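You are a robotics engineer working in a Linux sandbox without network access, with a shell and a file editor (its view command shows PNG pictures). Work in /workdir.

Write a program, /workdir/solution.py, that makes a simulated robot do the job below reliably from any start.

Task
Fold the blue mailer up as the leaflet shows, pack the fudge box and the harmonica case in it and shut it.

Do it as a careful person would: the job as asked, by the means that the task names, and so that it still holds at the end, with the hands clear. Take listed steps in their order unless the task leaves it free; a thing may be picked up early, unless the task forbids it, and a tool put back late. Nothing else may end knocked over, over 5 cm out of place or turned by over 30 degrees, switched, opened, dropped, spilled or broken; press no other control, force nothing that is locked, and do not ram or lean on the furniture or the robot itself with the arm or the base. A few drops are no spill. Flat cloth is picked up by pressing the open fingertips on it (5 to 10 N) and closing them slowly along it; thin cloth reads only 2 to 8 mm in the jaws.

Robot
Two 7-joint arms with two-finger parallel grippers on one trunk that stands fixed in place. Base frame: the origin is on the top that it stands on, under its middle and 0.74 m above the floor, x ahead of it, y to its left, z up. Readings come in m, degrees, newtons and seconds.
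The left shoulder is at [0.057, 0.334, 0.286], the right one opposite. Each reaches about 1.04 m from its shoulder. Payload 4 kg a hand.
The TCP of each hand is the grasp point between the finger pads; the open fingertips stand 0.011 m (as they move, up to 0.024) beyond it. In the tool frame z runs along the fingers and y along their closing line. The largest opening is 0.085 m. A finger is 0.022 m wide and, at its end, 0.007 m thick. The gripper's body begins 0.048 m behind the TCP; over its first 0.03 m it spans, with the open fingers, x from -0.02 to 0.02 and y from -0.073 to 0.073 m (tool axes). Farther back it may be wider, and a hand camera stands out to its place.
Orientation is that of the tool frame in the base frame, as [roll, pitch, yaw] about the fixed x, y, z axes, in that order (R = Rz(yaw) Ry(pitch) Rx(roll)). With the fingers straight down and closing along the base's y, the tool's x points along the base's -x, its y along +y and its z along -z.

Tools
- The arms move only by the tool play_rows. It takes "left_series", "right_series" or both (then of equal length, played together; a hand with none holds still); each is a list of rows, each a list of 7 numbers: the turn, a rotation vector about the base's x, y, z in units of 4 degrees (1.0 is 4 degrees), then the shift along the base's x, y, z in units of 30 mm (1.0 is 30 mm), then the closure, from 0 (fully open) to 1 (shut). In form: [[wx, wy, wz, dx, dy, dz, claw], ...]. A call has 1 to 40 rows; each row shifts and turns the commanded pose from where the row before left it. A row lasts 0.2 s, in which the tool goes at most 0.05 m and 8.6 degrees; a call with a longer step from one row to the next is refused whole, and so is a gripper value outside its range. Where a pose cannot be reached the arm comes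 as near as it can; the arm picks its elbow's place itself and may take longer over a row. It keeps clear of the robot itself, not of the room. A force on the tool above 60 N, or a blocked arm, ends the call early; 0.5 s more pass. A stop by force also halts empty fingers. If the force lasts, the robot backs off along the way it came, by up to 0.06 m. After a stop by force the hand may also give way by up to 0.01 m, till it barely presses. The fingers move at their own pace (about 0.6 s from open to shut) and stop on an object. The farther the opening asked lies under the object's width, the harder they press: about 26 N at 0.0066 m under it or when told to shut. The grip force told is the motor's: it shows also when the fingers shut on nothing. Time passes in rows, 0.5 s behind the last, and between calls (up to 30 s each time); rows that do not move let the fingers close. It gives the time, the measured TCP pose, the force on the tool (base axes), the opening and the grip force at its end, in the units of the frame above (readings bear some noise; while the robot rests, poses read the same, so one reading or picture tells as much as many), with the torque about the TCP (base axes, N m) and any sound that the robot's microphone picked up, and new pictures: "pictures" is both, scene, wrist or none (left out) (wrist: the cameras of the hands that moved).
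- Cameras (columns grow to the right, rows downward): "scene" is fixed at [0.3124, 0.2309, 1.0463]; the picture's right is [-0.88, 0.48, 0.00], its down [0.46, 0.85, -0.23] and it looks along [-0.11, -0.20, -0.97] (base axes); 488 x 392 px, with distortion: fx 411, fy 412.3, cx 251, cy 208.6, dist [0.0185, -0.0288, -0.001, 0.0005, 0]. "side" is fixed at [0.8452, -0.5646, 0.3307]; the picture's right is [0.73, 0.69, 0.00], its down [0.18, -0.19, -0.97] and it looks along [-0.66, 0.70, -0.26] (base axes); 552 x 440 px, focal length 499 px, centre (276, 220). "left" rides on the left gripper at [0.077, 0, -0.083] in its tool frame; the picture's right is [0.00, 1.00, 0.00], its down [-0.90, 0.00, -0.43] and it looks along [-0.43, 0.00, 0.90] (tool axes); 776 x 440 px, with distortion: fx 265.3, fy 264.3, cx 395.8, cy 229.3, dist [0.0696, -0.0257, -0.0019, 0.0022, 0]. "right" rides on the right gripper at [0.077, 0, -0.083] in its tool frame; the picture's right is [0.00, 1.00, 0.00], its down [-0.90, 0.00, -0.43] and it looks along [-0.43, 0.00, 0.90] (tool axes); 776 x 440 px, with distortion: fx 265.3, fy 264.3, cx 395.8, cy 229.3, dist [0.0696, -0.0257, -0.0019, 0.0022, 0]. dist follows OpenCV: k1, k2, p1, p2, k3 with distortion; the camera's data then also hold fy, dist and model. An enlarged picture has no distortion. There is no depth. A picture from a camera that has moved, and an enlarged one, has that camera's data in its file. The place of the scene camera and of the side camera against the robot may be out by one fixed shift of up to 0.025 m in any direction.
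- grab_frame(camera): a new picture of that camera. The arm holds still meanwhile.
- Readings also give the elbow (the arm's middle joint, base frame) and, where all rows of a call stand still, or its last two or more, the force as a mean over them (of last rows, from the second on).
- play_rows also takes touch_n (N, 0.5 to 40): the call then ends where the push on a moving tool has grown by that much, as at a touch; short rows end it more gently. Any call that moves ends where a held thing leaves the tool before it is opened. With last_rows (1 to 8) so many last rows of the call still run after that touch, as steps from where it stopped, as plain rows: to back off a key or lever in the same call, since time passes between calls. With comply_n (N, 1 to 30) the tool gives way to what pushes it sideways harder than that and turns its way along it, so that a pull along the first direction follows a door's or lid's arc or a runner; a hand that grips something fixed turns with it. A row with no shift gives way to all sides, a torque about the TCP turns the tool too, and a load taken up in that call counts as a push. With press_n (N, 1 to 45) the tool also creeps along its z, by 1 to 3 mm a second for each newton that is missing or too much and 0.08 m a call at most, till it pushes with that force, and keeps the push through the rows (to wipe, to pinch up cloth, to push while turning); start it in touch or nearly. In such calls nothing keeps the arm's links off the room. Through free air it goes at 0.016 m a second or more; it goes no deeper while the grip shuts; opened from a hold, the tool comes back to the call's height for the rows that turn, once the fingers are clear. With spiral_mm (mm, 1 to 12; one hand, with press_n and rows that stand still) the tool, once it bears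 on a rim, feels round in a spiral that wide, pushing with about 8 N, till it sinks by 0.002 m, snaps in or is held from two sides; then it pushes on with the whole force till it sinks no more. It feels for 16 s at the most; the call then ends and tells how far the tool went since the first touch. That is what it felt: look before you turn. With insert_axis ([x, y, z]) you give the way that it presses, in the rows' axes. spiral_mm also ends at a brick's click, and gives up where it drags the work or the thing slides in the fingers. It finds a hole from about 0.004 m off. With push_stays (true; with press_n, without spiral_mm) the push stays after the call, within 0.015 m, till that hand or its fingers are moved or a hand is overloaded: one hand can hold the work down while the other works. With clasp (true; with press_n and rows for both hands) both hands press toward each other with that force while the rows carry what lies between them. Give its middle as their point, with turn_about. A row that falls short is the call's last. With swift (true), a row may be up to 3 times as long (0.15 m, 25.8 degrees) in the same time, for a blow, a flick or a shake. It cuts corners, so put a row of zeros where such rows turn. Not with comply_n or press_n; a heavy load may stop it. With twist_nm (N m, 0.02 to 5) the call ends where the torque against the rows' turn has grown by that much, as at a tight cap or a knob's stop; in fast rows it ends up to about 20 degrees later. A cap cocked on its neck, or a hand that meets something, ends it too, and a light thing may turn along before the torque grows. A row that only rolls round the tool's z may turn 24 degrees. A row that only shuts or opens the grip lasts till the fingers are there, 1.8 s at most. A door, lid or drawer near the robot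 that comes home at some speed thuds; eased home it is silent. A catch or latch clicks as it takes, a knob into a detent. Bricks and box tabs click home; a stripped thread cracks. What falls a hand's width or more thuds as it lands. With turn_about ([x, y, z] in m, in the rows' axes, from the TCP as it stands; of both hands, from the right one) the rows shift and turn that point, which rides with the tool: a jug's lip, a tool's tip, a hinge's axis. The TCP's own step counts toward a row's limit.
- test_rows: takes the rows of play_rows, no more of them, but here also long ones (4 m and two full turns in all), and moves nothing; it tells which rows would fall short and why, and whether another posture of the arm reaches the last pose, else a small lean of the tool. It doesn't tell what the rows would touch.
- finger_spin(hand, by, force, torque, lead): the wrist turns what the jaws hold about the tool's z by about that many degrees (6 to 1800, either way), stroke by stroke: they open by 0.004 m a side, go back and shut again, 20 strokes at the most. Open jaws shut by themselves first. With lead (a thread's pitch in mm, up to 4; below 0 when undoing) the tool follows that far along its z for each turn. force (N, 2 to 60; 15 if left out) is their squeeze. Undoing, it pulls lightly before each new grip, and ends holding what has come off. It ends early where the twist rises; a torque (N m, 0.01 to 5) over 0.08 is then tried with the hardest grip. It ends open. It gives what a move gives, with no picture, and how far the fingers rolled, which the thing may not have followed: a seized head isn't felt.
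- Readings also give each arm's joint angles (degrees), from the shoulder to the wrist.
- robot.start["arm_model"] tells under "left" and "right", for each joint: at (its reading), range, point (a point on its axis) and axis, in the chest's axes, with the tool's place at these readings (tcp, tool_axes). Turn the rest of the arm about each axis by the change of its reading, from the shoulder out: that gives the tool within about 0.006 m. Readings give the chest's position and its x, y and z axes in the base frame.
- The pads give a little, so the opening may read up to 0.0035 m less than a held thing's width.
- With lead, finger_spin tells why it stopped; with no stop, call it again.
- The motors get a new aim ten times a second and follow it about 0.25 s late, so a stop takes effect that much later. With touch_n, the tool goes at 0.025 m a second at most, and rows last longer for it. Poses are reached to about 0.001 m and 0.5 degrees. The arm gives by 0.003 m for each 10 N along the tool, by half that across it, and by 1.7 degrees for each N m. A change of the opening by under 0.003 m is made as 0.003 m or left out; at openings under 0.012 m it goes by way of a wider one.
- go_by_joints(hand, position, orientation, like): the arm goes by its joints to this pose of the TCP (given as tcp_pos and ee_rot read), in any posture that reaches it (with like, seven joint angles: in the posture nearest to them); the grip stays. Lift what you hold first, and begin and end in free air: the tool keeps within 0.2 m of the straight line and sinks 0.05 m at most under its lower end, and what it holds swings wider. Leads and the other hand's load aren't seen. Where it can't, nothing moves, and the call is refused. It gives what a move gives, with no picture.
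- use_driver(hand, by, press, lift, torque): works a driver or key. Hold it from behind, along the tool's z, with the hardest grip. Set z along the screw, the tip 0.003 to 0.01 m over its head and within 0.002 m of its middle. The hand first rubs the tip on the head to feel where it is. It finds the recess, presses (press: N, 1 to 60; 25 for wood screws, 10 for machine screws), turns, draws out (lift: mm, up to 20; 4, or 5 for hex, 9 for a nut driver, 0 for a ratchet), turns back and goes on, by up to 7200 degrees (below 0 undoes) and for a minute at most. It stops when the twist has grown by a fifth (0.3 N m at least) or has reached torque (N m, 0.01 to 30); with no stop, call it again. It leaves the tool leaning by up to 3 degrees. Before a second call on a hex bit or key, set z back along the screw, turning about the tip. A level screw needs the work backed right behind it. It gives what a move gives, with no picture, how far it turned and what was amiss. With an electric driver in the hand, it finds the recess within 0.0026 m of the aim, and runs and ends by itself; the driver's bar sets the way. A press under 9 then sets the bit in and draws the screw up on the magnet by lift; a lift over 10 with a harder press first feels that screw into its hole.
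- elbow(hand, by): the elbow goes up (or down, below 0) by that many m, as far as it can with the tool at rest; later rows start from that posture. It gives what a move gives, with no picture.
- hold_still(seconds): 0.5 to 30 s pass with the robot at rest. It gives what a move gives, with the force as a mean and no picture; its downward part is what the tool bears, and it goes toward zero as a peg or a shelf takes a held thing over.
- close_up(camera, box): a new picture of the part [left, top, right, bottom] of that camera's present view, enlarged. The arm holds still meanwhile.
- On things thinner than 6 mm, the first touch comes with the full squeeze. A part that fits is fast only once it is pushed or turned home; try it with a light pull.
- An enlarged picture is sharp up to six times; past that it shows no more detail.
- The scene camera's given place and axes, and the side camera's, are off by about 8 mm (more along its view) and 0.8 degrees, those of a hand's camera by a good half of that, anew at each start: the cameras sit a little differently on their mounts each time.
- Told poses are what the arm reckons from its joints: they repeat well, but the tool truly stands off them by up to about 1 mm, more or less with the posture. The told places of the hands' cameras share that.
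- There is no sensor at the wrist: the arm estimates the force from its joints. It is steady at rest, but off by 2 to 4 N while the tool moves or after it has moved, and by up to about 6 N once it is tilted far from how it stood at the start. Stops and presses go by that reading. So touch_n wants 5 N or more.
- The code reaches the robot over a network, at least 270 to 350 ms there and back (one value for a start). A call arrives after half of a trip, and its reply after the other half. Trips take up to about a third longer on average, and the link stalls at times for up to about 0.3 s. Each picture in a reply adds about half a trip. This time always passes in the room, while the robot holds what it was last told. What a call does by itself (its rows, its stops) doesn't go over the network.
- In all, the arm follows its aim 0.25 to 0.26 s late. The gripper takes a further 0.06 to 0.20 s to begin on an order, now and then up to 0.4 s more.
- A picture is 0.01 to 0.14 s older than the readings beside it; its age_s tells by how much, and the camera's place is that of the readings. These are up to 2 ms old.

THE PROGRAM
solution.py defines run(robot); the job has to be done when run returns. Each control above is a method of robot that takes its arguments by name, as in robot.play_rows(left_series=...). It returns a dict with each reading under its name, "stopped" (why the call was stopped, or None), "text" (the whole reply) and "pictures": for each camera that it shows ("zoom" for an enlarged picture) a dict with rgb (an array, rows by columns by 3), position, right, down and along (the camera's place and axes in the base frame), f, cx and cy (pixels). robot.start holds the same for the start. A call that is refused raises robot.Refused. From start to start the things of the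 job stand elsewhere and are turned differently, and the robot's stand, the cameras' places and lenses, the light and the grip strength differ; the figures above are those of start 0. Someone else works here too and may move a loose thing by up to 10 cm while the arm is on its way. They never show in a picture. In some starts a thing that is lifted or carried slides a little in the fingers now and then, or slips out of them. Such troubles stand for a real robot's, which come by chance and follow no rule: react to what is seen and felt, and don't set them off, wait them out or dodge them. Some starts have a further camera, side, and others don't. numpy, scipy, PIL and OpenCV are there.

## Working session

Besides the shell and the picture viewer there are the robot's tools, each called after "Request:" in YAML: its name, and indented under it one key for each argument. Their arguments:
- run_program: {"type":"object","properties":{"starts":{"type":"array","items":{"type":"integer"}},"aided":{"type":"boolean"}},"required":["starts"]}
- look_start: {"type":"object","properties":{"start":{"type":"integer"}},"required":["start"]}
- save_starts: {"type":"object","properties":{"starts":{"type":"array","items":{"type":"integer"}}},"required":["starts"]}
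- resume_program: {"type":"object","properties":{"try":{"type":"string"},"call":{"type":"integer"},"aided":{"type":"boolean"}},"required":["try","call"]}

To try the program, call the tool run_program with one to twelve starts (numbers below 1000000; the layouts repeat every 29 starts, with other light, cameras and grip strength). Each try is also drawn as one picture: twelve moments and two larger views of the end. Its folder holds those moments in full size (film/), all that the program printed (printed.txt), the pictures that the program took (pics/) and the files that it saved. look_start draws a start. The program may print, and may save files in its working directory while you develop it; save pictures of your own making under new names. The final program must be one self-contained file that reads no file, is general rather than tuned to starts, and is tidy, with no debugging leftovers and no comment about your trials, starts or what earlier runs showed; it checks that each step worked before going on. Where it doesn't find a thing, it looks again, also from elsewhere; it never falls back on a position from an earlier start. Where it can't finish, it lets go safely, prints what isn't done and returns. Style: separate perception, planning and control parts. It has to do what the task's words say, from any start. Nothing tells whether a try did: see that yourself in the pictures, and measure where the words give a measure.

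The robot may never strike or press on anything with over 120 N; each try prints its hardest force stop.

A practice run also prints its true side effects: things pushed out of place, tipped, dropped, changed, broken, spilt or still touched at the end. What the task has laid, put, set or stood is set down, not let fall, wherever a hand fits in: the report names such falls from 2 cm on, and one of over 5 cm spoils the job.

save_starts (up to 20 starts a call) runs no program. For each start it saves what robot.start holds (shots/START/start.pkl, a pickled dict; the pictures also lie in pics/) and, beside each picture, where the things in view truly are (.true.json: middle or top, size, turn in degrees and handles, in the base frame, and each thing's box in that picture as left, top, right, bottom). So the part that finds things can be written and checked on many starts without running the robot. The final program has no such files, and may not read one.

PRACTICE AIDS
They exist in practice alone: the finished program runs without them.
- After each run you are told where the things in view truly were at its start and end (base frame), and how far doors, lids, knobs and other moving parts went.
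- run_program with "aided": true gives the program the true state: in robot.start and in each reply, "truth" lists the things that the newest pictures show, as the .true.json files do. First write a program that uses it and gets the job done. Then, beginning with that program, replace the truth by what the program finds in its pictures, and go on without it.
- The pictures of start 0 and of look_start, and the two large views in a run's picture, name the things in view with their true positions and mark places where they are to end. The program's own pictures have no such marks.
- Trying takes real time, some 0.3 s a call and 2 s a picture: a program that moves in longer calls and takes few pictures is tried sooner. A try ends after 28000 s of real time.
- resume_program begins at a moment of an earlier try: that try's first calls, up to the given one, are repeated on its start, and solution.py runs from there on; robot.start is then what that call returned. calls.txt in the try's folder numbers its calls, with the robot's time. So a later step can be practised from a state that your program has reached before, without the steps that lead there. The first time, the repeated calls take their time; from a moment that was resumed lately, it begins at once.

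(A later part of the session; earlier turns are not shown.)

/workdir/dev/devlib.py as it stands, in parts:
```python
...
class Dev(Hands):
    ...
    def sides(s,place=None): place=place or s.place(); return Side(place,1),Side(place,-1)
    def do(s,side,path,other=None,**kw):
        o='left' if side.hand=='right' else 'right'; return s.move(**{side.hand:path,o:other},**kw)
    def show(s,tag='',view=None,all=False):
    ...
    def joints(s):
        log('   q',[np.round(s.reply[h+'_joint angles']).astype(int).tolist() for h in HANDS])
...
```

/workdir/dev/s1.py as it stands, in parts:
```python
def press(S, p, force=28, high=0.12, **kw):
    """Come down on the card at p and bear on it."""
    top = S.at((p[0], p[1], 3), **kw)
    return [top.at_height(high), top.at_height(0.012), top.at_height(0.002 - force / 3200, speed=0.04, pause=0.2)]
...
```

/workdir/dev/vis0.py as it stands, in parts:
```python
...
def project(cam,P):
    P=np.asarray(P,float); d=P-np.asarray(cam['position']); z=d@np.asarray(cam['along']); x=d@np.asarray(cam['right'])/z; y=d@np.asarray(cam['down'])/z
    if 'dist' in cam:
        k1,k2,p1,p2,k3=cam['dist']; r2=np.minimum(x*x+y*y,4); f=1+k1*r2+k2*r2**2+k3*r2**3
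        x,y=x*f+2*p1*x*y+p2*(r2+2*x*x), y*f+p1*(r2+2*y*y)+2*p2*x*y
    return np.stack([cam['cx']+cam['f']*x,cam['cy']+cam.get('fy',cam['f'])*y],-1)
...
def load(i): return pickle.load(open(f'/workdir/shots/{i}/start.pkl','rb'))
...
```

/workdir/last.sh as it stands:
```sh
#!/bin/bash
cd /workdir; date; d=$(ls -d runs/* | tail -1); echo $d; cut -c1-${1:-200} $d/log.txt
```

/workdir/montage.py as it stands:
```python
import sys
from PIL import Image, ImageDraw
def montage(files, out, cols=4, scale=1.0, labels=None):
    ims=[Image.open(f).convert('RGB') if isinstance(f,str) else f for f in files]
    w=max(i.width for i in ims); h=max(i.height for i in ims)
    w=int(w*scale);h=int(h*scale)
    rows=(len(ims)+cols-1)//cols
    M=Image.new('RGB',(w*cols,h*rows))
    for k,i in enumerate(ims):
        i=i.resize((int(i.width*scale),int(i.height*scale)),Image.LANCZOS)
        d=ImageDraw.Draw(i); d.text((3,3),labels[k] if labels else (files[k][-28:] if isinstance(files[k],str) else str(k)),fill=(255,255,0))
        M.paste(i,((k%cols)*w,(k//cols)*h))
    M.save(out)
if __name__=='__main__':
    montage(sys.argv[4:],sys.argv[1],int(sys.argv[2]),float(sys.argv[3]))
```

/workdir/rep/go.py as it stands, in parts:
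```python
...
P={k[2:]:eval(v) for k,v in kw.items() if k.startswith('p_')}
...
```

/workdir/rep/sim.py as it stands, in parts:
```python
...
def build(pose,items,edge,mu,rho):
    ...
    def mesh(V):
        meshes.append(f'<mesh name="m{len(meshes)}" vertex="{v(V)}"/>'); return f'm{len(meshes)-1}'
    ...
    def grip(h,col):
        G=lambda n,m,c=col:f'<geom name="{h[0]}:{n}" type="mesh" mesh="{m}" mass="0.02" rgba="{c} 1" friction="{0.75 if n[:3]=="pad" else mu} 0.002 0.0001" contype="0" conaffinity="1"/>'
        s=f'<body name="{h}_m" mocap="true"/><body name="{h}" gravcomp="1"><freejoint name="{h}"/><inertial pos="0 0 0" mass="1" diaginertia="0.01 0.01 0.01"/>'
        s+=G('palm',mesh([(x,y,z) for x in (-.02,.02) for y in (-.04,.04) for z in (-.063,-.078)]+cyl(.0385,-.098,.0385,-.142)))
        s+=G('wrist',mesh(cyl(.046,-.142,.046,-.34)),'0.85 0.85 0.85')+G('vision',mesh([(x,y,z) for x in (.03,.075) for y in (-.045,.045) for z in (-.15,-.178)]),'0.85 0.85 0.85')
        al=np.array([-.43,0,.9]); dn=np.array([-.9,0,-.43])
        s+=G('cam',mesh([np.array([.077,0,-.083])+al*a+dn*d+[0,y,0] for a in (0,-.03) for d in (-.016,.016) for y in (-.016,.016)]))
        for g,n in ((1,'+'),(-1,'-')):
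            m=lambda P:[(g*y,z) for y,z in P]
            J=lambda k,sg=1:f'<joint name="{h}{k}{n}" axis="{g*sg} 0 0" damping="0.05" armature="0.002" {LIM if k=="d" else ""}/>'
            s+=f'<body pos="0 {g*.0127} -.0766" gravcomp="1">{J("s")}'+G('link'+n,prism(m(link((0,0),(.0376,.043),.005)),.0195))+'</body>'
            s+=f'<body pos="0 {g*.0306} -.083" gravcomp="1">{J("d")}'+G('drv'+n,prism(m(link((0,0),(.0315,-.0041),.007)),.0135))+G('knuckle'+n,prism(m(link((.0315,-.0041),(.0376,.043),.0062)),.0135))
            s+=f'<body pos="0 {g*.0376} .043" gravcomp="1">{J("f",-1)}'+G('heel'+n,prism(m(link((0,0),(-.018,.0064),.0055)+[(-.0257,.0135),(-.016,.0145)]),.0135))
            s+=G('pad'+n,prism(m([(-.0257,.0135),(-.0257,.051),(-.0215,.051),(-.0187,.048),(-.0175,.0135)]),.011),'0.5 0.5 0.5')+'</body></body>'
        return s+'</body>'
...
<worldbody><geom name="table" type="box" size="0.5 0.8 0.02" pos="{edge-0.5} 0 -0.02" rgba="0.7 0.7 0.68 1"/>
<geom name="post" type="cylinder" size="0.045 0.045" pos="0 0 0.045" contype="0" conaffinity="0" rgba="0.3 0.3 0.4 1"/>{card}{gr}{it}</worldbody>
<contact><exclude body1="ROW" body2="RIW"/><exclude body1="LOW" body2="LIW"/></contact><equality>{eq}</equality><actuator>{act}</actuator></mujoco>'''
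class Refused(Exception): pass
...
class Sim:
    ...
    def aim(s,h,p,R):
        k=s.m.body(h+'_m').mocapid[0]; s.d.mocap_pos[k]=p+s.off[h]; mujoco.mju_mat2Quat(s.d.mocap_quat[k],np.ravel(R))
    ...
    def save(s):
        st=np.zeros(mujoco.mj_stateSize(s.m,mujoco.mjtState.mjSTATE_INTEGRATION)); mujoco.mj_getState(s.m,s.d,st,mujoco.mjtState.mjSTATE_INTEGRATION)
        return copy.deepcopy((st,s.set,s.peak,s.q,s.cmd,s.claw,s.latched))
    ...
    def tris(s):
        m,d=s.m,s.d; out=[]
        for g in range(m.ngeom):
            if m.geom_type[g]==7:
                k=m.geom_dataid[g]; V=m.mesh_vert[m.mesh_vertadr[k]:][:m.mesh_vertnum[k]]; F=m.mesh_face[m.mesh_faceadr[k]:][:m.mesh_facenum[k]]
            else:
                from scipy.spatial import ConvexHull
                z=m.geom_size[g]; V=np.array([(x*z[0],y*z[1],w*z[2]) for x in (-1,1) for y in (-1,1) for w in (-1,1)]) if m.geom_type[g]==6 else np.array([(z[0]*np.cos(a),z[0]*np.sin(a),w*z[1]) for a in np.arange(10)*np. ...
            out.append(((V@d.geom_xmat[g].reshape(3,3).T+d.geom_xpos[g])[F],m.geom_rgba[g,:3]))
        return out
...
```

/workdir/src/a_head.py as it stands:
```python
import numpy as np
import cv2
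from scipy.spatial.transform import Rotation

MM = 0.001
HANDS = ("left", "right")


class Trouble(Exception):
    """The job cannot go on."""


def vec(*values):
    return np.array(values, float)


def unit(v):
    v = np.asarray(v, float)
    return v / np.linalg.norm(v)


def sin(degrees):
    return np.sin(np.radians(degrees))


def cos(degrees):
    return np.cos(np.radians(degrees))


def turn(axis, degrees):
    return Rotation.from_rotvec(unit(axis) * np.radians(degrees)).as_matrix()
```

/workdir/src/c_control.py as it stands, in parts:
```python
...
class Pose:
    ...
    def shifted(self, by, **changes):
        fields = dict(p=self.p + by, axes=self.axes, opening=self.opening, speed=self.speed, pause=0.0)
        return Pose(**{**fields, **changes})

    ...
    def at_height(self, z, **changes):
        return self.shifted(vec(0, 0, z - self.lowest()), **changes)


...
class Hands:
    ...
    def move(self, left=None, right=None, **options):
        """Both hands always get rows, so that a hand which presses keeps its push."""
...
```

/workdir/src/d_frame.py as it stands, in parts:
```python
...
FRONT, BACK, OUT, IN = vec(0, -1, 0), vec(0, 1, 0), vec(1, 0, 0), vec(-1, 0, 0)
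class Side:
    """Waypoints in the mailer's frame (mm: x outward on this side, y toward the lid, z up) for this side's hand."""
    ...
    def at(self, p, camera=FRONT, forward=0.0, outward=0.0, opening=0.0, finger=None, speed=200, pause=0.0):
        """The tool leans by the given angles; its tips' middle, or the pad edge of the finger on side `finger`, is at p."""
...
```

Request:
resume_program:
  try: "030_start12"
  call: 23
  aided: true

```text
start 12: the program ran to its end; ended at 98 s after 22 calls; force stops 0; side effects: gift box left inner is still touched; picture: runs/031_start12/film.png
truly, at the start (base frame, m): blue mailer middle [0.217, -0.021, 0.002], turned 88.0 degrees; fudge box middle [0.185, -0.355, 0.011], turned 39.0 degrees; blue mailer inside top [0.213, -0.021, 0.003], turned 88.0 degrees; harmonica case middle [0.286, 0.326, 0.011], turned 147.0 degrees; blue mailer left front ear middle [0.299, -0.132, 0.002], turned to -0.0 degrees (shut 90.0, open 0.0); blue mailer right front ear middle [0.305, 0.085, 0.002], turned to -0.0 degrees (shut 90.0, open 0.0); blue mailer left inner wall middle [0.212, -0.213, 0.002], turned to 0.0 degrees (shut 90.0, open 0.0); blue mailer left wall top middle [0.213, -0.178, 0.002], turned to 0.0 degrees (shut 90.0, open 0.0); blue mailer right inner wall middle [0.223, 0.171, 0.002], turned to 0.0 degrees (shut 90.0, open 0.0); blue mailer right wall top middle [0.222, 0.136, 0.002], turned to 0.0 degrees (shut 90.0, open 0.0); blue mailer right outer wall middle [0.221, 0.1, 0.002], turned to -0.0 degrees (shut 90.0, open 0.0); blue mailer front wall middle [0.303, -0.024, 0.002], turned to 0.0 degrees (shut 90.0, open 0.0); blue mailer left outer wall middle [0.214, -0.142,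 0.002], turned to -0.0 degrees (shut 90.0, open 0.0); blue mailer right back ear middle [0.135, 0.09, 0.002], turned to 0.0 degrees (shut 90.0, open 0.0); blue mailer left back ear middle [0.129, -0.127, 0.002], turned to 0.0 degrees (shut 90.0, open 0.0)
truly, at the end (base frame, m): blue mailer middle [0.259, -0.015, 0.002], turned 90.0 degrees; fudge box middle [0.185, -0.355, 0.011], turned 39.0 degrees; blue mailer inside top [0.255, -0.015, 0.003], turned 90.0 degrees; harmonica case middle [0.286, 0.326, 0.011], turned 147.0 degrees; blue mailer left inner wall middle [0.259, -0.207, 0.001], turned to 0.6 degrees (shut 90.0, open 0.0); blue mailer left wall top middle [0.259, -0.171, 0.001], turned to -0.3 degrees (shut 90.0, open 0.0); blue mailer left outer wall middle [0.259, -0.136, 0.002], turned to -0.3 degrees (shut 90.0, open 0.0); blue mailer left front ear middle [0.34, -0.123, 0.019], turned to -0.0 degrees (shut 90.0, open 0.0); blue mailer left back ear middle [0.182, -0.123, 0.022], turned to -0.0 degrees (shut 90.0, open 0.0); blue mailer tuck flap middle [0.053, -0.014, 0.129], turned to 0.0 degrees (shut 90.0, open 0.0); blue mailer left lid wing middle [0.115, -0.115, 0.077], turned to 0.4 degrees (shut 90.0, open 0.0); blue mailer lid middle [0.115, -0.014, 0.077], turned to -0.7 degrees (shut 90.0, open 0.0); blue mailer front wall middle [0.34, -0.015, 0.019], turned to 32.7 degrees (shut 90.0, open 0.0); blue mailer back wall middle [0.18, -0.014, 0.023], turned to 40.2 degrees (shut 90.0, open 0.0); blue mailer right lid wing middle [0.115, 0.087, 0.077], turned to 0.1 degrees (shut 90.0, open 0.0); blue mailer right back ear middle [0.182, 0.094, 0.022], turned to 0.1 degrees (shut 90.0, open 0.0)
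truly, parts that move: blue mailer left front ear turns from 90 (shut) to 0 (open) degrees: -0 at the start, -0 to -0 on the way, -0 at the end; blue mailer right front ear turns from 90 (shut) to 0 (open) degrees: -0 at the start, -0 to -0 on the way, -0 at the end; blue mailer left inner wall turns from 90 (shut) to 0 (open) degrees: 0 at the start, 0 to 0.6 on the way, 0.6 at the end; blue mailer left wall top turns from 90 (shut) to 0 (open) degrees: 0 at the start, -0.3 to 0.3 on the way, -0.3 at the end; blue mailer right inner wall turns from 90 (shut) to 0 (open) degrees: 0 at the start, 0 to 0 on the way, -0 at the end; blue mailer right wall top turns from 90 (shut) to 0 (open) degrees: 0 at the start, 0 to 0 on the way, -0 at the end; blue mailer right outer wall turns from 90 (shut) to 0 (open) degrees: -0 at the start, -0 to 0.8 on the way, 0.3 at the end; blue mailer front wall turns from 90 (shut) to 0 (open) degrees: 0 at the start, -1.3 to 128.1 on the way, 32.7 at the end
```

```bash
cd /workdir && cat > see.sh <<'E'
#!/bin/bash
cd /workdir; ./last.sh ${3:-200}; d=$(ls -d runs/* | tail -1); (cd $d; python3 /workdir/montage.py /workdir/v/a.png ${1:-5} ${2:-0.45} z*.png)
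E
chmod +x see.sh; ./see.sh
```

```text
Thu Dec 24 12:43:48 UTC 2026
runs/031_start12
start t=57 M=238,-16,45/90/53 BW=53 FW=37 l[-1,0,-1] r[-1,2,-1]
out t=60 M=327,-14,47/90/54  l[0,0,-2] r[-1,2,-1]
10 t=63 M=349,-15,11/90/10 BW=44 FW=80 l[-1,-1,1] r[-1,2,-1]
down t=66 M=259,-14,2/90/0 BW=41 l[0,0,2] r[-1,2,-2]
let go t=73 M=259,-15,2/90/0 FW=33 l[2,-1,0] r[-1,2,34]
== done lower calls 12
behind t=79 M=259,-15,2/90/0  l[0,0,-1] r[-1,2,34]
   q [[65, 14, -35, 122, 11, 48, -107], [-2, 39, -32, 133, 28, 30, -54]]
90 t=83 M=259,-15,2/90/0  l[0,-1,0] r[-1,2,33]
135 t=86 M=259,-15,2/90/0  l[0,0,-1] r[-1,2,33]
over t=92 M=259,-15,2/90/0  l[-1,0,0] r[-1,2,33]
free t=97 M=259,-15,2/90/0  l[0,-1,-1] r[-1,2,33]
== done back calls 22
```

View /workdir/v/a.png

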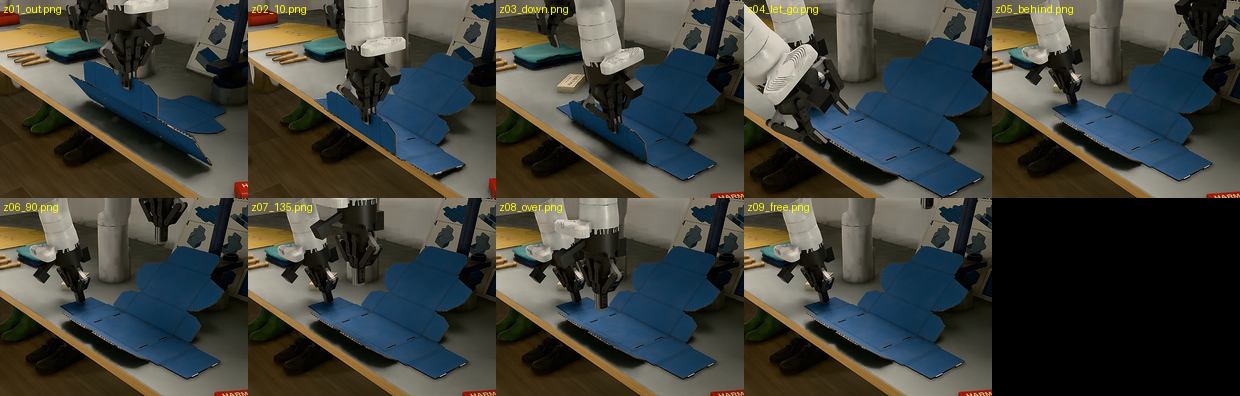

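```bash
cd /workdir && ls runs/031_start12/pics | head -40; cat dev/vis0.py; cat runs/031_start12/pics/$(ls runs/031_start12/pics | grep zoom | grep json | grep -v true | sed -n 6p)
```

```text
033_scene.json
033_scene.png
034_side.json
034_side.png
036_side.json
036_side.png
037_zoom.json
037_zoom.png
040_zoom.json
040_zoom.png
042_zoom.json
042_zoom.png
046_zoom.json
046_zoom.png
049_zoom.json
049_zoom.png
051_zoom.json
051_zoom.png
054_zoom.json
054_zoom.png
057_zoom.json
057_zoom.png
060_zoom.json
060_zoom.png
import numpy as np, cv2, pickle, json
from PIL import Image
def project(cam,P):
    P=np.asarray(P,float); d=P-np.asarray(cam['position']); z=d@np.asarray(cam['along']); x=d@np.asarray(cam['right'])/z; y=d@np.asarray(cam['down'])/z
    if 'dist' in cam:
        k1,k2,p1,p2,k3=cam['dist']; r2=np.minimum(x*x+y*y,4); f=1+k1*r2+k2*r2**2+k3*r2**3
        x,y=x*f+2*p1*x*y+p2*(r2+2*x*x), y*f+p1*(r2+2*y*y)+2*p2*x*y
    return np.stack([cam['cx']+cam['f']*x,cam['cy']+cam.get('fy',cam['f'])*y],-1)
def ortho(cam,x0,x1,y0,y1,res,z=0):
    X,Y=np.meshgrid(np.arange(x0,x1,res),np.arange(y0,y1,res),indexing='ij')
    uv=project(cam,np.stack([X,Y,np.full_like(X,z)],-1)).astype(np.float32)
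    return cv2.remap(cam['rgb'],uv[...,0],uv[...,1],cv2.INTER_LINEAR)
def load(i): return pickle.load(open(f'/workdir/shots/{i}/start.pkl','rb'))
def truth(i): return {x['name']:x for x in json.load(open(f'/workdir/shots/{i}/pics/000_scene.true.json'))['things']}
{"position": [0.7819, 0.6297, 0.397], "right": [-0.7643, 0.6449, 0.0], "down": [0.224, 0.2655, -0.9377], "along": [-0.6047, -0.7167, -0.3473], "f": 906.7, "cx": 292.9, "cy": 202.4, "age_s": 0.035}
```

```bash
cd /workdir && cat > /tmp/o.py <<'E'
import sys,json; sys.path.insert(0,'dev')
from vis0 import *
exec(''.join(open(f).read() for f in ['src/a_head.py','src/c_control.py','src/d_frame.py']))
H=Side((0.26,-0.015,90),-1); p=H.at((202,5,3),camera=FRONT,forward=15,opening=0).at_height(0.002)
cam=json.load(open('runs/031_start12/pics/051_zoom.json')); im=np.array(Image.open('runs/031_start12/pics/051_zoom.png').convert('RGB'))
k=4; im=cv2.resize((255*(im/255.)**0.6).astype(np.uint8),None,fx=k,fy=k,interpolation=cv2.INTER_CUBIC)
for x in range(-100,101,20):
  for z in range(-200,41,20):
    uv=project(cam,p.p+p.axes@vec(x,0,z)*MM)*k+k/2
    cv2.circle(im,tuple(int(a) for a in uv),3,(255,0,0) if x and z else (0,255,0),-1)
Image.fromarray(im[100:1000,100:1100]).save('v/a.png')
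E
python3 /tmp/o.py
```

```text
(no output)
```

View /workdir/v/a.png

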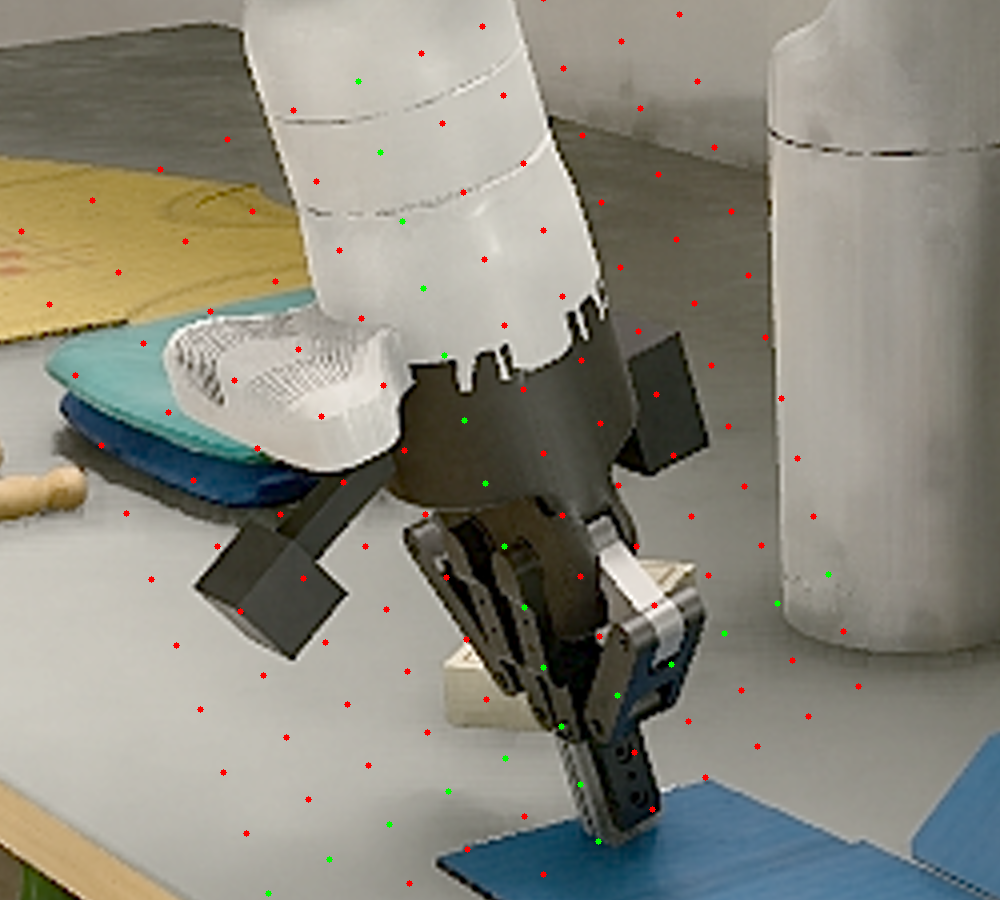

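```bash
cd /workdir && python3 - <<'E'
s=open('rep/sim.py').read()
s=s.replace("        al=np.array([-.43,0,.9])","        s+=G('plug',mesh([(x,y,z) for x in (-.035,-.062) for y in (-.016,.016) for z in (-.085,-.12)]))\n        al=np.array([-.43,0,.9])")
s=s.replace('''rgba="0.3 0.3 0.4 1"/>{card}''','''rgba="0.3 0.3 0.4 1"/>
<geom name="trunk" type="cylinder" size="0.045 0.033" pos="0 0 0.058" contype="0" conaffinity="1"/><geom name="pole" type="cylinder" size="0.014" fromto="0 0 0.05 -0.07 0 0.4" contype="0" conaffinity="1" rgba="0.3 0.3 0.4 1"/>{card}''')
s=s.replace("ConvexHull(V).simplices\n","ConvexHull(V).simplices\n")
open('rep/sim.py','w').write(s)
E
cat > dev/s2.py <<'E'


def press(S, p, force=28, high=0.12, **kw):
    """Come down on the card at p and bear on it."""
    top = S.at((p[0], p[1], 3), **kw)
    return [top.at_height(high), top.at_height(0.012), top.at_height(0.002 - force / 3200, speed=0.04, pause=0.2)]
def rise(b, S, by=0.1): return [b.aim[S.hand].shifted(vec(0, 0, by), speed=0.2)]
def compass(a): return vec(cos(a), sin(a), 0)
STD = P.get('std', (0.27, 0.01, 90))
HOLD = dict(camera=FRONT, forward=6, opening=85)
def front_push(L, a, r=50, z=0, **kw):
    return L.at((30, -54 - r * cos(a) - 8, r * sin(a) + 1 + z), camera=FRONT, forward=20, opening=0, **kw)
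def pinch(S, z, opening, t=0, a=0, r=108, **kw):
    return S.at((45, 54 - r * cos(a) - z * sin(t), r * sin(a) + z * cos(t) + 1.5), camera=OUT, forward=t, opening=opening, **kw)

def front(b):
    L, R = b.sides()
    def edge(a, r, z=0, **kw):
        return L.at((40, -54 - r * cos(a), r * sin(a) + z), camera=OUT, forward=6, opening=55, finger=FRONT, **kw)
    push = lambda *a, **k: front_push(L, *a, **k)
    b.move(left=[L.at((200, -130, 150), camera=compass(-45), opening=55)], right=press(R, (0, 38), camera=BACK, forward=-12, opening=85, force=32))
    b.move(left=[edge(0, 72, 60), edge(0, 72, 12)])
    b.do(L, [edge(0, 72, -2.5, speed=30), edge(0, 57, -2.5, speed=20)] + [edge(a, 57, z, speed=40) for a, z in ((5, -2.5), (15, -2), (30, -2), (50, -2))]); b.show('45')
    b.do(L, [edge(35, 62), edge(25, 80), edge(25, 80, 50), push(20, 85, 50), push(9, 80), push(9, 68)])
    b.do(L, [push(a, r, speed=50) for a, r in ((20, 58), (35, 54), (50, 52), (70, 50), (90, 50), (105, 50), (120, 50), (130, 50))])
    b.do(L, [push(a, 52, speed=80) for a in (100, 75, 50)] + [push(50, 52, 70)]); b.show('free')

def swing(b):
    L, R = b.sides()
    b.move(left=[pinch(L, 100, 45, 25), pinch(L, 38, 45, 25, speed=80), pinch(L, 38, 20, 25, speed=40), pinch(L, 38, 0, 25, speed=20, pause=0.6), pinch(L, 38, 0, 8)]); b.show('pinch')
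    G, H = Side(STD, 1), Side(STD, -1)
    hold = dict(camera=BACK, forward=-10, opening=0)
    b.move(right=rise(b, R, 0.03))
    b.move(left=[pinch(G, 38, 0, 8, speed=60)], right=[H.at((65, 108, 40), **hold)])
    b.move(right=press(H, (65, 108), force=30, high=0.03, **hold))
    b.move(left=[pinch(G, 38, 0, t, a, speed=80) for a, t in ((10, 5), (20, 0), (30, 0), (45, 0), (60, 0), (75, 0), (86, 0))] + [pinch(G, 38, 0, 0, P.get('sa', 99), speed=40, pause=3.6)]); b.show('swing', (70, 15, .5))
    b.move(left=[pinch(G, 38, 0, 0, a, speed=80) for a in (85, 70, 55)])
    b.move(right=[H.at((65, 108, 30), **hold), H.at((85, 108, 150), camera=BACK, forward=0), H.at((200, 0, 180), camera=IN, forward=15)])
    out = Side((0.35, STD[1], 90), 1)
    b.move(left=[pinch(out, 38, 0, 0, a, speed=100) for a in (55, 40, 25, 12)] + [pinch(G, 38, 0, 0, 8, speed=80), pinch(G, 38, 0, 10, speed=50)]); b.show('down')
    b.move(right=press(H, (202, 15), force=35, camera=FRONT, forward=15, opening=0))
    b.move(left=[pinch(G, 38, 0, 30), pinch(G, 38, 50, 40, speed=20), pinch(G, 100, 50, 40)]); b.show('let go')

def back(b):
    L, R = b.sides()
    def at(a, z=0, r=204, **kw):
        p = (50, 66 + 226 * cos(a), 226 * sin(a) - 22 + z) if a <= 90 else (50, 66 + r * cos(a), r * sin(a) + z)
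        return L.at(p, camera=compass(-45), opening=0, **kw)
    b.move(left=[L.at((60, -40, 230), camera=compass(-45), forward=10), at(50, 70), at(35, 85), at(35)]); b.show('behind', (90, 5, .6))
    b.move(left=[at(a, speed=80) for a in (45, 60, 75, 90)]); b.show('90')
    b.move(left=[at(a, speed=80) for a in (105, 120, 135)]); b.show('135')
    b.move(left=[at(P.get('ba', 156), r=185, speed=60, pause=3.6)]); b.show('over', (90, 5, .6))
    b.move(left=[at(a, speed=100) for a in (135, 120, 105, 90, 70)] + [at(70, 70)]); b.show('free', (90, 5, .6))

def front2(b):
    L, R = b.sides(); push = lambda *a, **k: front_push(L, *a, **k)
    b.move(left=[L.at((80, -100, 270), camera=FRONT, forward=15), L.at((120, -140, 150), camera=FRONT, forward=20)], right=rise(b, R, 0.12))
    b.move(right=[R.at((140, -10, 130), **HOLD)] + press(R, (80, 22), force=30, **HOLD))
    b.do(L, [push(20, 85, 50), push(9, 80), push(9, 68)] + [push(a, r, speed=60) for a, r in ((20, 58), (35, 54), (50, 52), (70, 50), (90, 50), (105, 50), (120, 50), (130, 50))] + [push(P.get('fa', 148), 50, speed=30, pause=3.6)]); b.show('over')
    b.do(L, [push(a, 52, speed=80) for a in (120, 100, 80, 65)] + [push(65, 52, 70)]); b.show('free')

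def ears(b, S):
    def back(f, d=36, z=22, lean=30, **kw):
        return S.at((85 + d * cos(f) + 10 * sin(f), 57 - d * sin(f) + 10 * cos(f), z), camera=OUT, forward=lean, opening=0, **kw)
    def front(f, d=36, z=28, lean=8, **kw):
        return S.at((85 + d * cos(f) + 10 * sin(f), -57 + d * sin(f) - 10 * cos(f), z), camera=OUT, forward=lean, opening=0, **kw)
    b.do(S, [S.at((165, -60, 120), camera=compass(-40), forward=15), S.at((160, 30, 60), camera=OUT, forward=30), S.at((158, 88, 18), camera=OUT, forward=35), S.at((121, 88, 18), camera=OUT, forward=35, speed=60)]); b.show('behind', (90, 10, .4)); b.joints()
    b.do(S, [back(f, lean=le, speed=50) for f, le in ((0, 35), (20, 32), (45, 25))]); b.show('45', (70, 25, .4))
    b.do(S, [back(f, lean=le, speed=50) for f, le in ((70, 20), (95, 15), (120, 15))] + [back(150, lean=15, speed=40, pause=3)]); b.show('over', (40, 40, .4))
    b.do(S, [back(f, lean=15, speed=80) for f in (125, 100, 70)] + [S.at((135, 15, 30), camera=OUT, forward=15), S.at((150, -30, 75), camera=OUT, forward=12)]); b.show('free')
    b.do(S, [S.at((130, -88, 75), camera=OUT, forward=10), S.at((121, -85, 28), camera=OUT, forward=10)] + [front(f, speed=60) for f in (0, 20, 45, 70, 95, 120)] + [front(150, speed=40, pause=3)]); b.show('over', (40, 40, .4))
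    b.do(S, [front(f, speed=80) for f in (125, 100, 70)] + [S.at((130, -25, 30), camera=OUT, forward=12), S.at((130, -25, 110), camera=OUT, forward=12)]); b.show('free', (40, 40, .4))
def ears1(b): ears(b, b.sides()[0])
def ears2(b):
    L, R = b.sides()
    b.move(left=[L.at((100, -10, 120), **HOLD)] + press(L, (84, 5), force=30, **HOLD))
    b.move(right=rise(b, R, 0.11)); b.show('swapped')
    ears(b, R)
E
python3 rep/go.py dev/s2.py fn=park,front save=k1 pose=0.217,-0.021,88 >/dev/null && python3 rep/go.py dev/s2.py fn=swing,back,front2 load=k1 save=k3 cols=4; python3 rep/go.py dev/s2.py fn=ears1 load=k3 save=k4 cols=5
```

```text
pinch t=31 M=217,-22,2/88/0 FW=82 l[1,0,-1] r[-1,0,27]
       r:pad+>base=23 r:pad->base=22 l:pad+>FW=26 l:pad->FW=26 | ! hand-post=11
swing t=44 M=209,10,55/91/96 BW=95 FW=-5 l[5,-5,4] r[-3,-1,37]
       r:pad+>base=14 r:pad->base=14 l:pad+>FW=39 l:pad->FW=34 r:pad+>BW=22 r:pad->BW=24 r:plug>FW=6 | ! hand-hand=18 hand-post=15
down t=54 M=270,10,2/90/1 BW=46 FW=79 l[0,0,2] r[0,0,0]
       l:pad+>FW=37 l:pad->FW=34 r:plug>FW=3 r:pad+>BW=20 r:pad->BW=21 | ! hand-post=19
let go t=61 M=269,10,2/90/0 BW=39 FW=26 lid=-1 l[0,0,0] r[1,0,34]
       l:pad+>FW=30 l:pad->FW=28 r:pad+>LIW=25 r:pad->LIW=22 | ! 
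behind t=65 M=269,10,2/90/0  l[0,0,0] r[0,0,32]
       r:pad+>LIW=25 r:pad->LIW=23 | ! left wrist-pole=25
90 t=69 M=269,10,2/90/0 BW=84 FW=25 lid=8 tuck=2 l[-1,0,0] r[0,0,34]
       r:pad+>LIW=25 r:pad->LIW=22 l:pad+>tuck=1 | ! 
135 t=72 M=270,10,2/90/0 BW=126 lid=13 l[-1,0,1] r[0,0,32]
       l:pad+>tuck=1 r:pad+>LIW=21 r:pad->LIW=23 | ! 
over t=78 M=270,10,2/90/0 BW=135 lid=32 l[0,0,2] r[0,0,37]
       l:pad+>tuck=2 r:pad+>LIW=24 r:pad->LIW=23 | ! 
free t=83 M=270,10,2/90/0 BW=75 lid=18 l[0,0,0] r[-1,0,39]
       l:pad+>tuck=2 r:pad+>LIW=26 r:pad->LIW=23 | ! 
over t=99 M=265,12,2/90/0 BW=71 FW=140 LFE=-3 LIW=2 LWT=2 RFE=-3 l[3,2,17] r[-2,0,28]
       r:pad+>LIW=19 r:pad->LIW=20 r:pad->base=16 r:pad+>LOW=14 l:pad->FW=10 l:pad+>FW=12 | ! hand-hand=17
free t=101 M=266,12,2/90/0 FW=81 RFE=-2 l[0,0,0] r[-2,0,27]
       r:pad->base=16 l:pad+>FW=9 l:pad->FW=7 r:pad+>LOW=14 | ! hand-hand=15
wall 14s
behind t=106 M=262,5,2/93/0 RBE=6 RLW=2 l[-2,28,7] r[0,-13,26]
       r:pad->base=16 r:pad+>LOW=14 l:drv->RLW=6 l:knuckle->RLW=7 l:pad+>RBE=23 l:pad->RBE=7 r:plug>LLW=0 | ! 
   q [[20, 44, -16, 122, -11, 45, -115], [34, 41, -22, 126, 27, 21, -77]]
45 t=108 M=262,6,2/93/0 RBE=49 RLW=44 l[0,7,4] r[0,-9,26]
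       r:pad->base=18 l:drv->RLW=1 l:knuckle->RLW=10 r:plug>LLW=1 l:pad+>RBE=22 l:pad->RBE=4 r:pad+>LOW=13 | ! 
over t=114 M=262,7,2/93/0 BW=57 lid=16 RBE=133 RLW=116 l[1,3,3] r[0,-6,25]
       r:pad->base=17 l:drv->RLW=4 l:knuckle->RLW=5 l:pad+>RBE=5 r:pad+>LOW=13 l:pad->RBE=3 | ! 
free t=116 M=262,8,2/93/0 BW=61 RBE=76 RLW=67 l[0,0,0] r[0,-5,28]
       r:pad->base=16 l:drv->RLW=2 l:pad->RBE=2 r:pad+>LOW=13 l:knuckle->RLW=1 | ! 
over t=124 M=267,-8,2/87/0 BW=64 FW=93 RFE=107 l[6,18,4] r[-1,-15,27]
       r:pad->base=24 r:pad+>LOW=17 l:pad->RFE=7 l:heel+>RFE=35 l:heel+>FW=30 l:pad+>RFE=16 | ! 
free t=126 M=267,-6,2/87/0 FW=82 RFE=57 l[0,0,0] r[-1,-7,17]
       r:pad->base=20 l:heel+>FW=6 l:pad+>RFE=16 r:pad+>LOW=13 l:pad->RFE=1 | ! 
wall 6s
```

View /workdir/v/a.png

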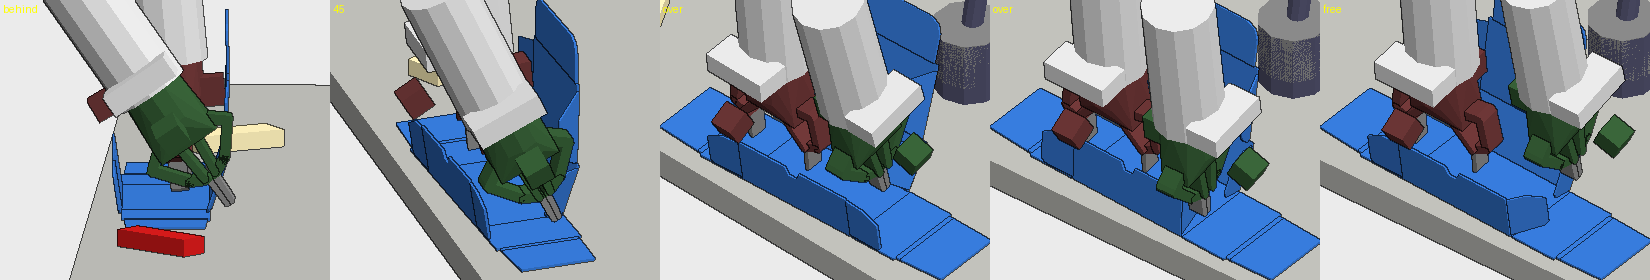

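```bash
cd /workdir && python3 - <<'E'
s=open('dev/s2.py').read()
a=s.index("def ears(b, S):"); e=s.index("def ears1(b)")
new='''def ears(b, S):
    def at(p, lean, **kw): return S.at(p, camera=compass(-45), forward=0.72 * lean, outward=0.66 * lean, **kw)
    def back(f, lean, z=30, d=36, **kw): return at((85 + d * cos(f) + 12 * sin(f), 60 - d * sin(f) + 12 * cos(f), z), lean, **kw)
    def front(f, lean, z=29, d=36, **kw): return at((85 + d * cos(f) + 10 * sin(f), -58 + d * sin(f) - 10 * cos(f), z), lean, **kw)
    b.do(S, [at((175, -60, 120), 25), at((175, 40, 60), 35), at((165, 100, 28), 40), at((118, 100, 28), 40, speed=60)]); b.show('behind', (90, 10, .4)); b.joints()
    b.do(S, [back(f, le, speed=50) for f, le in ((0, 40), (20, 40), (45, 35))]); b.show('45', (70, 25, .4))
    b.do(S, [back(f, le, speed=50) for f, le in ((70, 30), (95, 25), (120, 20))] + [back(P.get('ea', 150), 20, speed=40, pause=3)]); b.show('over', (40, 40, .4))
    b.do(S, [back(f, 20, speed=80) for f in (125, 100, 70)] + [at((130, 10, 35), 20), at((140, -20, 80), 20)]); b.show('free')
    b.do(S, [at((135, -92, 80), 20), at((121, -88, 29), 20)] + [front(f, le, speed=60) for f, le in ((0, 20), (20, 20), (45, 20), (70, 15), (95, 10), (120, 5))] + [front(P.get('ea', 150), 0, speed=40, pause=3)]); b.show('over', (40, 40, .4))
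    b.do(S, [front(f, le, speed=80) for f, le in ((125, 5), (100, 10), (70, 15))] + [at((130, -25, 30), 15), at((130, -25, 110), 15)]); b.show('free', (40, 40, .4))
'''
s=s[:a]+new+s[e:]
s=s.replace("press(R, (80, 22), force=30, **HOLD)","press(R, (84, 8), force=35, **HOLD)").replace("press(L, (84, 5), force=30, **HOLD)","press(L, (84, 8), force=35, **HOLD)")
open('dev/s2.py','w').write(s)
E
python3 rep/go.py dev/s2.py fn=swing,back,front2 load=k1 save=k3 cols=4 | tail -5; python3 rep/go.py dev/s2.py fn=ears1 load=k3 save=k4 cols=5
```

```text
over t=99 M=267,8,1/91/0 FW=134 RFE=-2 l[15,-2,29] r[-12,0,29]
       r:pad+>LIW=19 r:pad->LIW=20 r:pad->base=26 r:pad+>LOW=18 l:pad+>FW=28 l:pad->FW=22 r:link->FW=31 r:plug>lid=0 | ! hand-hand=0
free t=101 M=268,8,2/91/0 FW=78 l[0,0,0] r[-7,0,31]
       r:pad->base=23 l:pad+>FW=28 l:pad->FW=21 r:link->FW=20 r:pad+>LOW=17 | ! hand-hand=15
wall 15s
behind t=105 M=269,8,2/91/0 BW=72 l[0,0,0] r[-5,0,31]
       r:pad->base=17 r:pad+>LOW=17 | ! left j4=2
   q [[-15, 49, -38, 142, -21, 16, -49], [32, 41, -22, 125, 27, 22, -74]]
45 t=107 M=270,8,2/91/0 BW=78 lid=15 RBE=44 l[-1,2,1] r[-4,0,31]
       r:pad->base=16 r:pad+>LOW=17 l:pad+>RBE=3 r:plug>LLW=1 | ! 
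over t=113 M=271,8,2/91/0 BW=66 lid=17 RBE=145 l[1,1,1] r[-2,0,27]
       r:pad->base=17 l:pad+>RBE=4 r:pad+>LOW=16 r:plug>LLW=1 l:pad->RBE=4 | ! 
free t=115 M=271,7,2/91/0 RBE=84 l[0,0,0] r[-1,0,30]
       r:pad->base=17 l:pad->RBE=2 r:pad+>LOW=16 l:pad+>RBE=1 | ! 
over t=123 M=268,7,2/92/0 FW=66 RFE=140 l[-1,1,2] r[-2,-1,31]
       r:pad->base=18 r:pad+>LOW=16 l:pad->RFE=9 l:pad+>RFE=14 | ! 
free t=126 M=268,7,2/92/0 RFE=81 l[0,0,0] r[-1,-1,29]
       r:pad->base=16 l:pad+>RFE=2 r:pad+>LOW=15 | ! 
wall 4s
```

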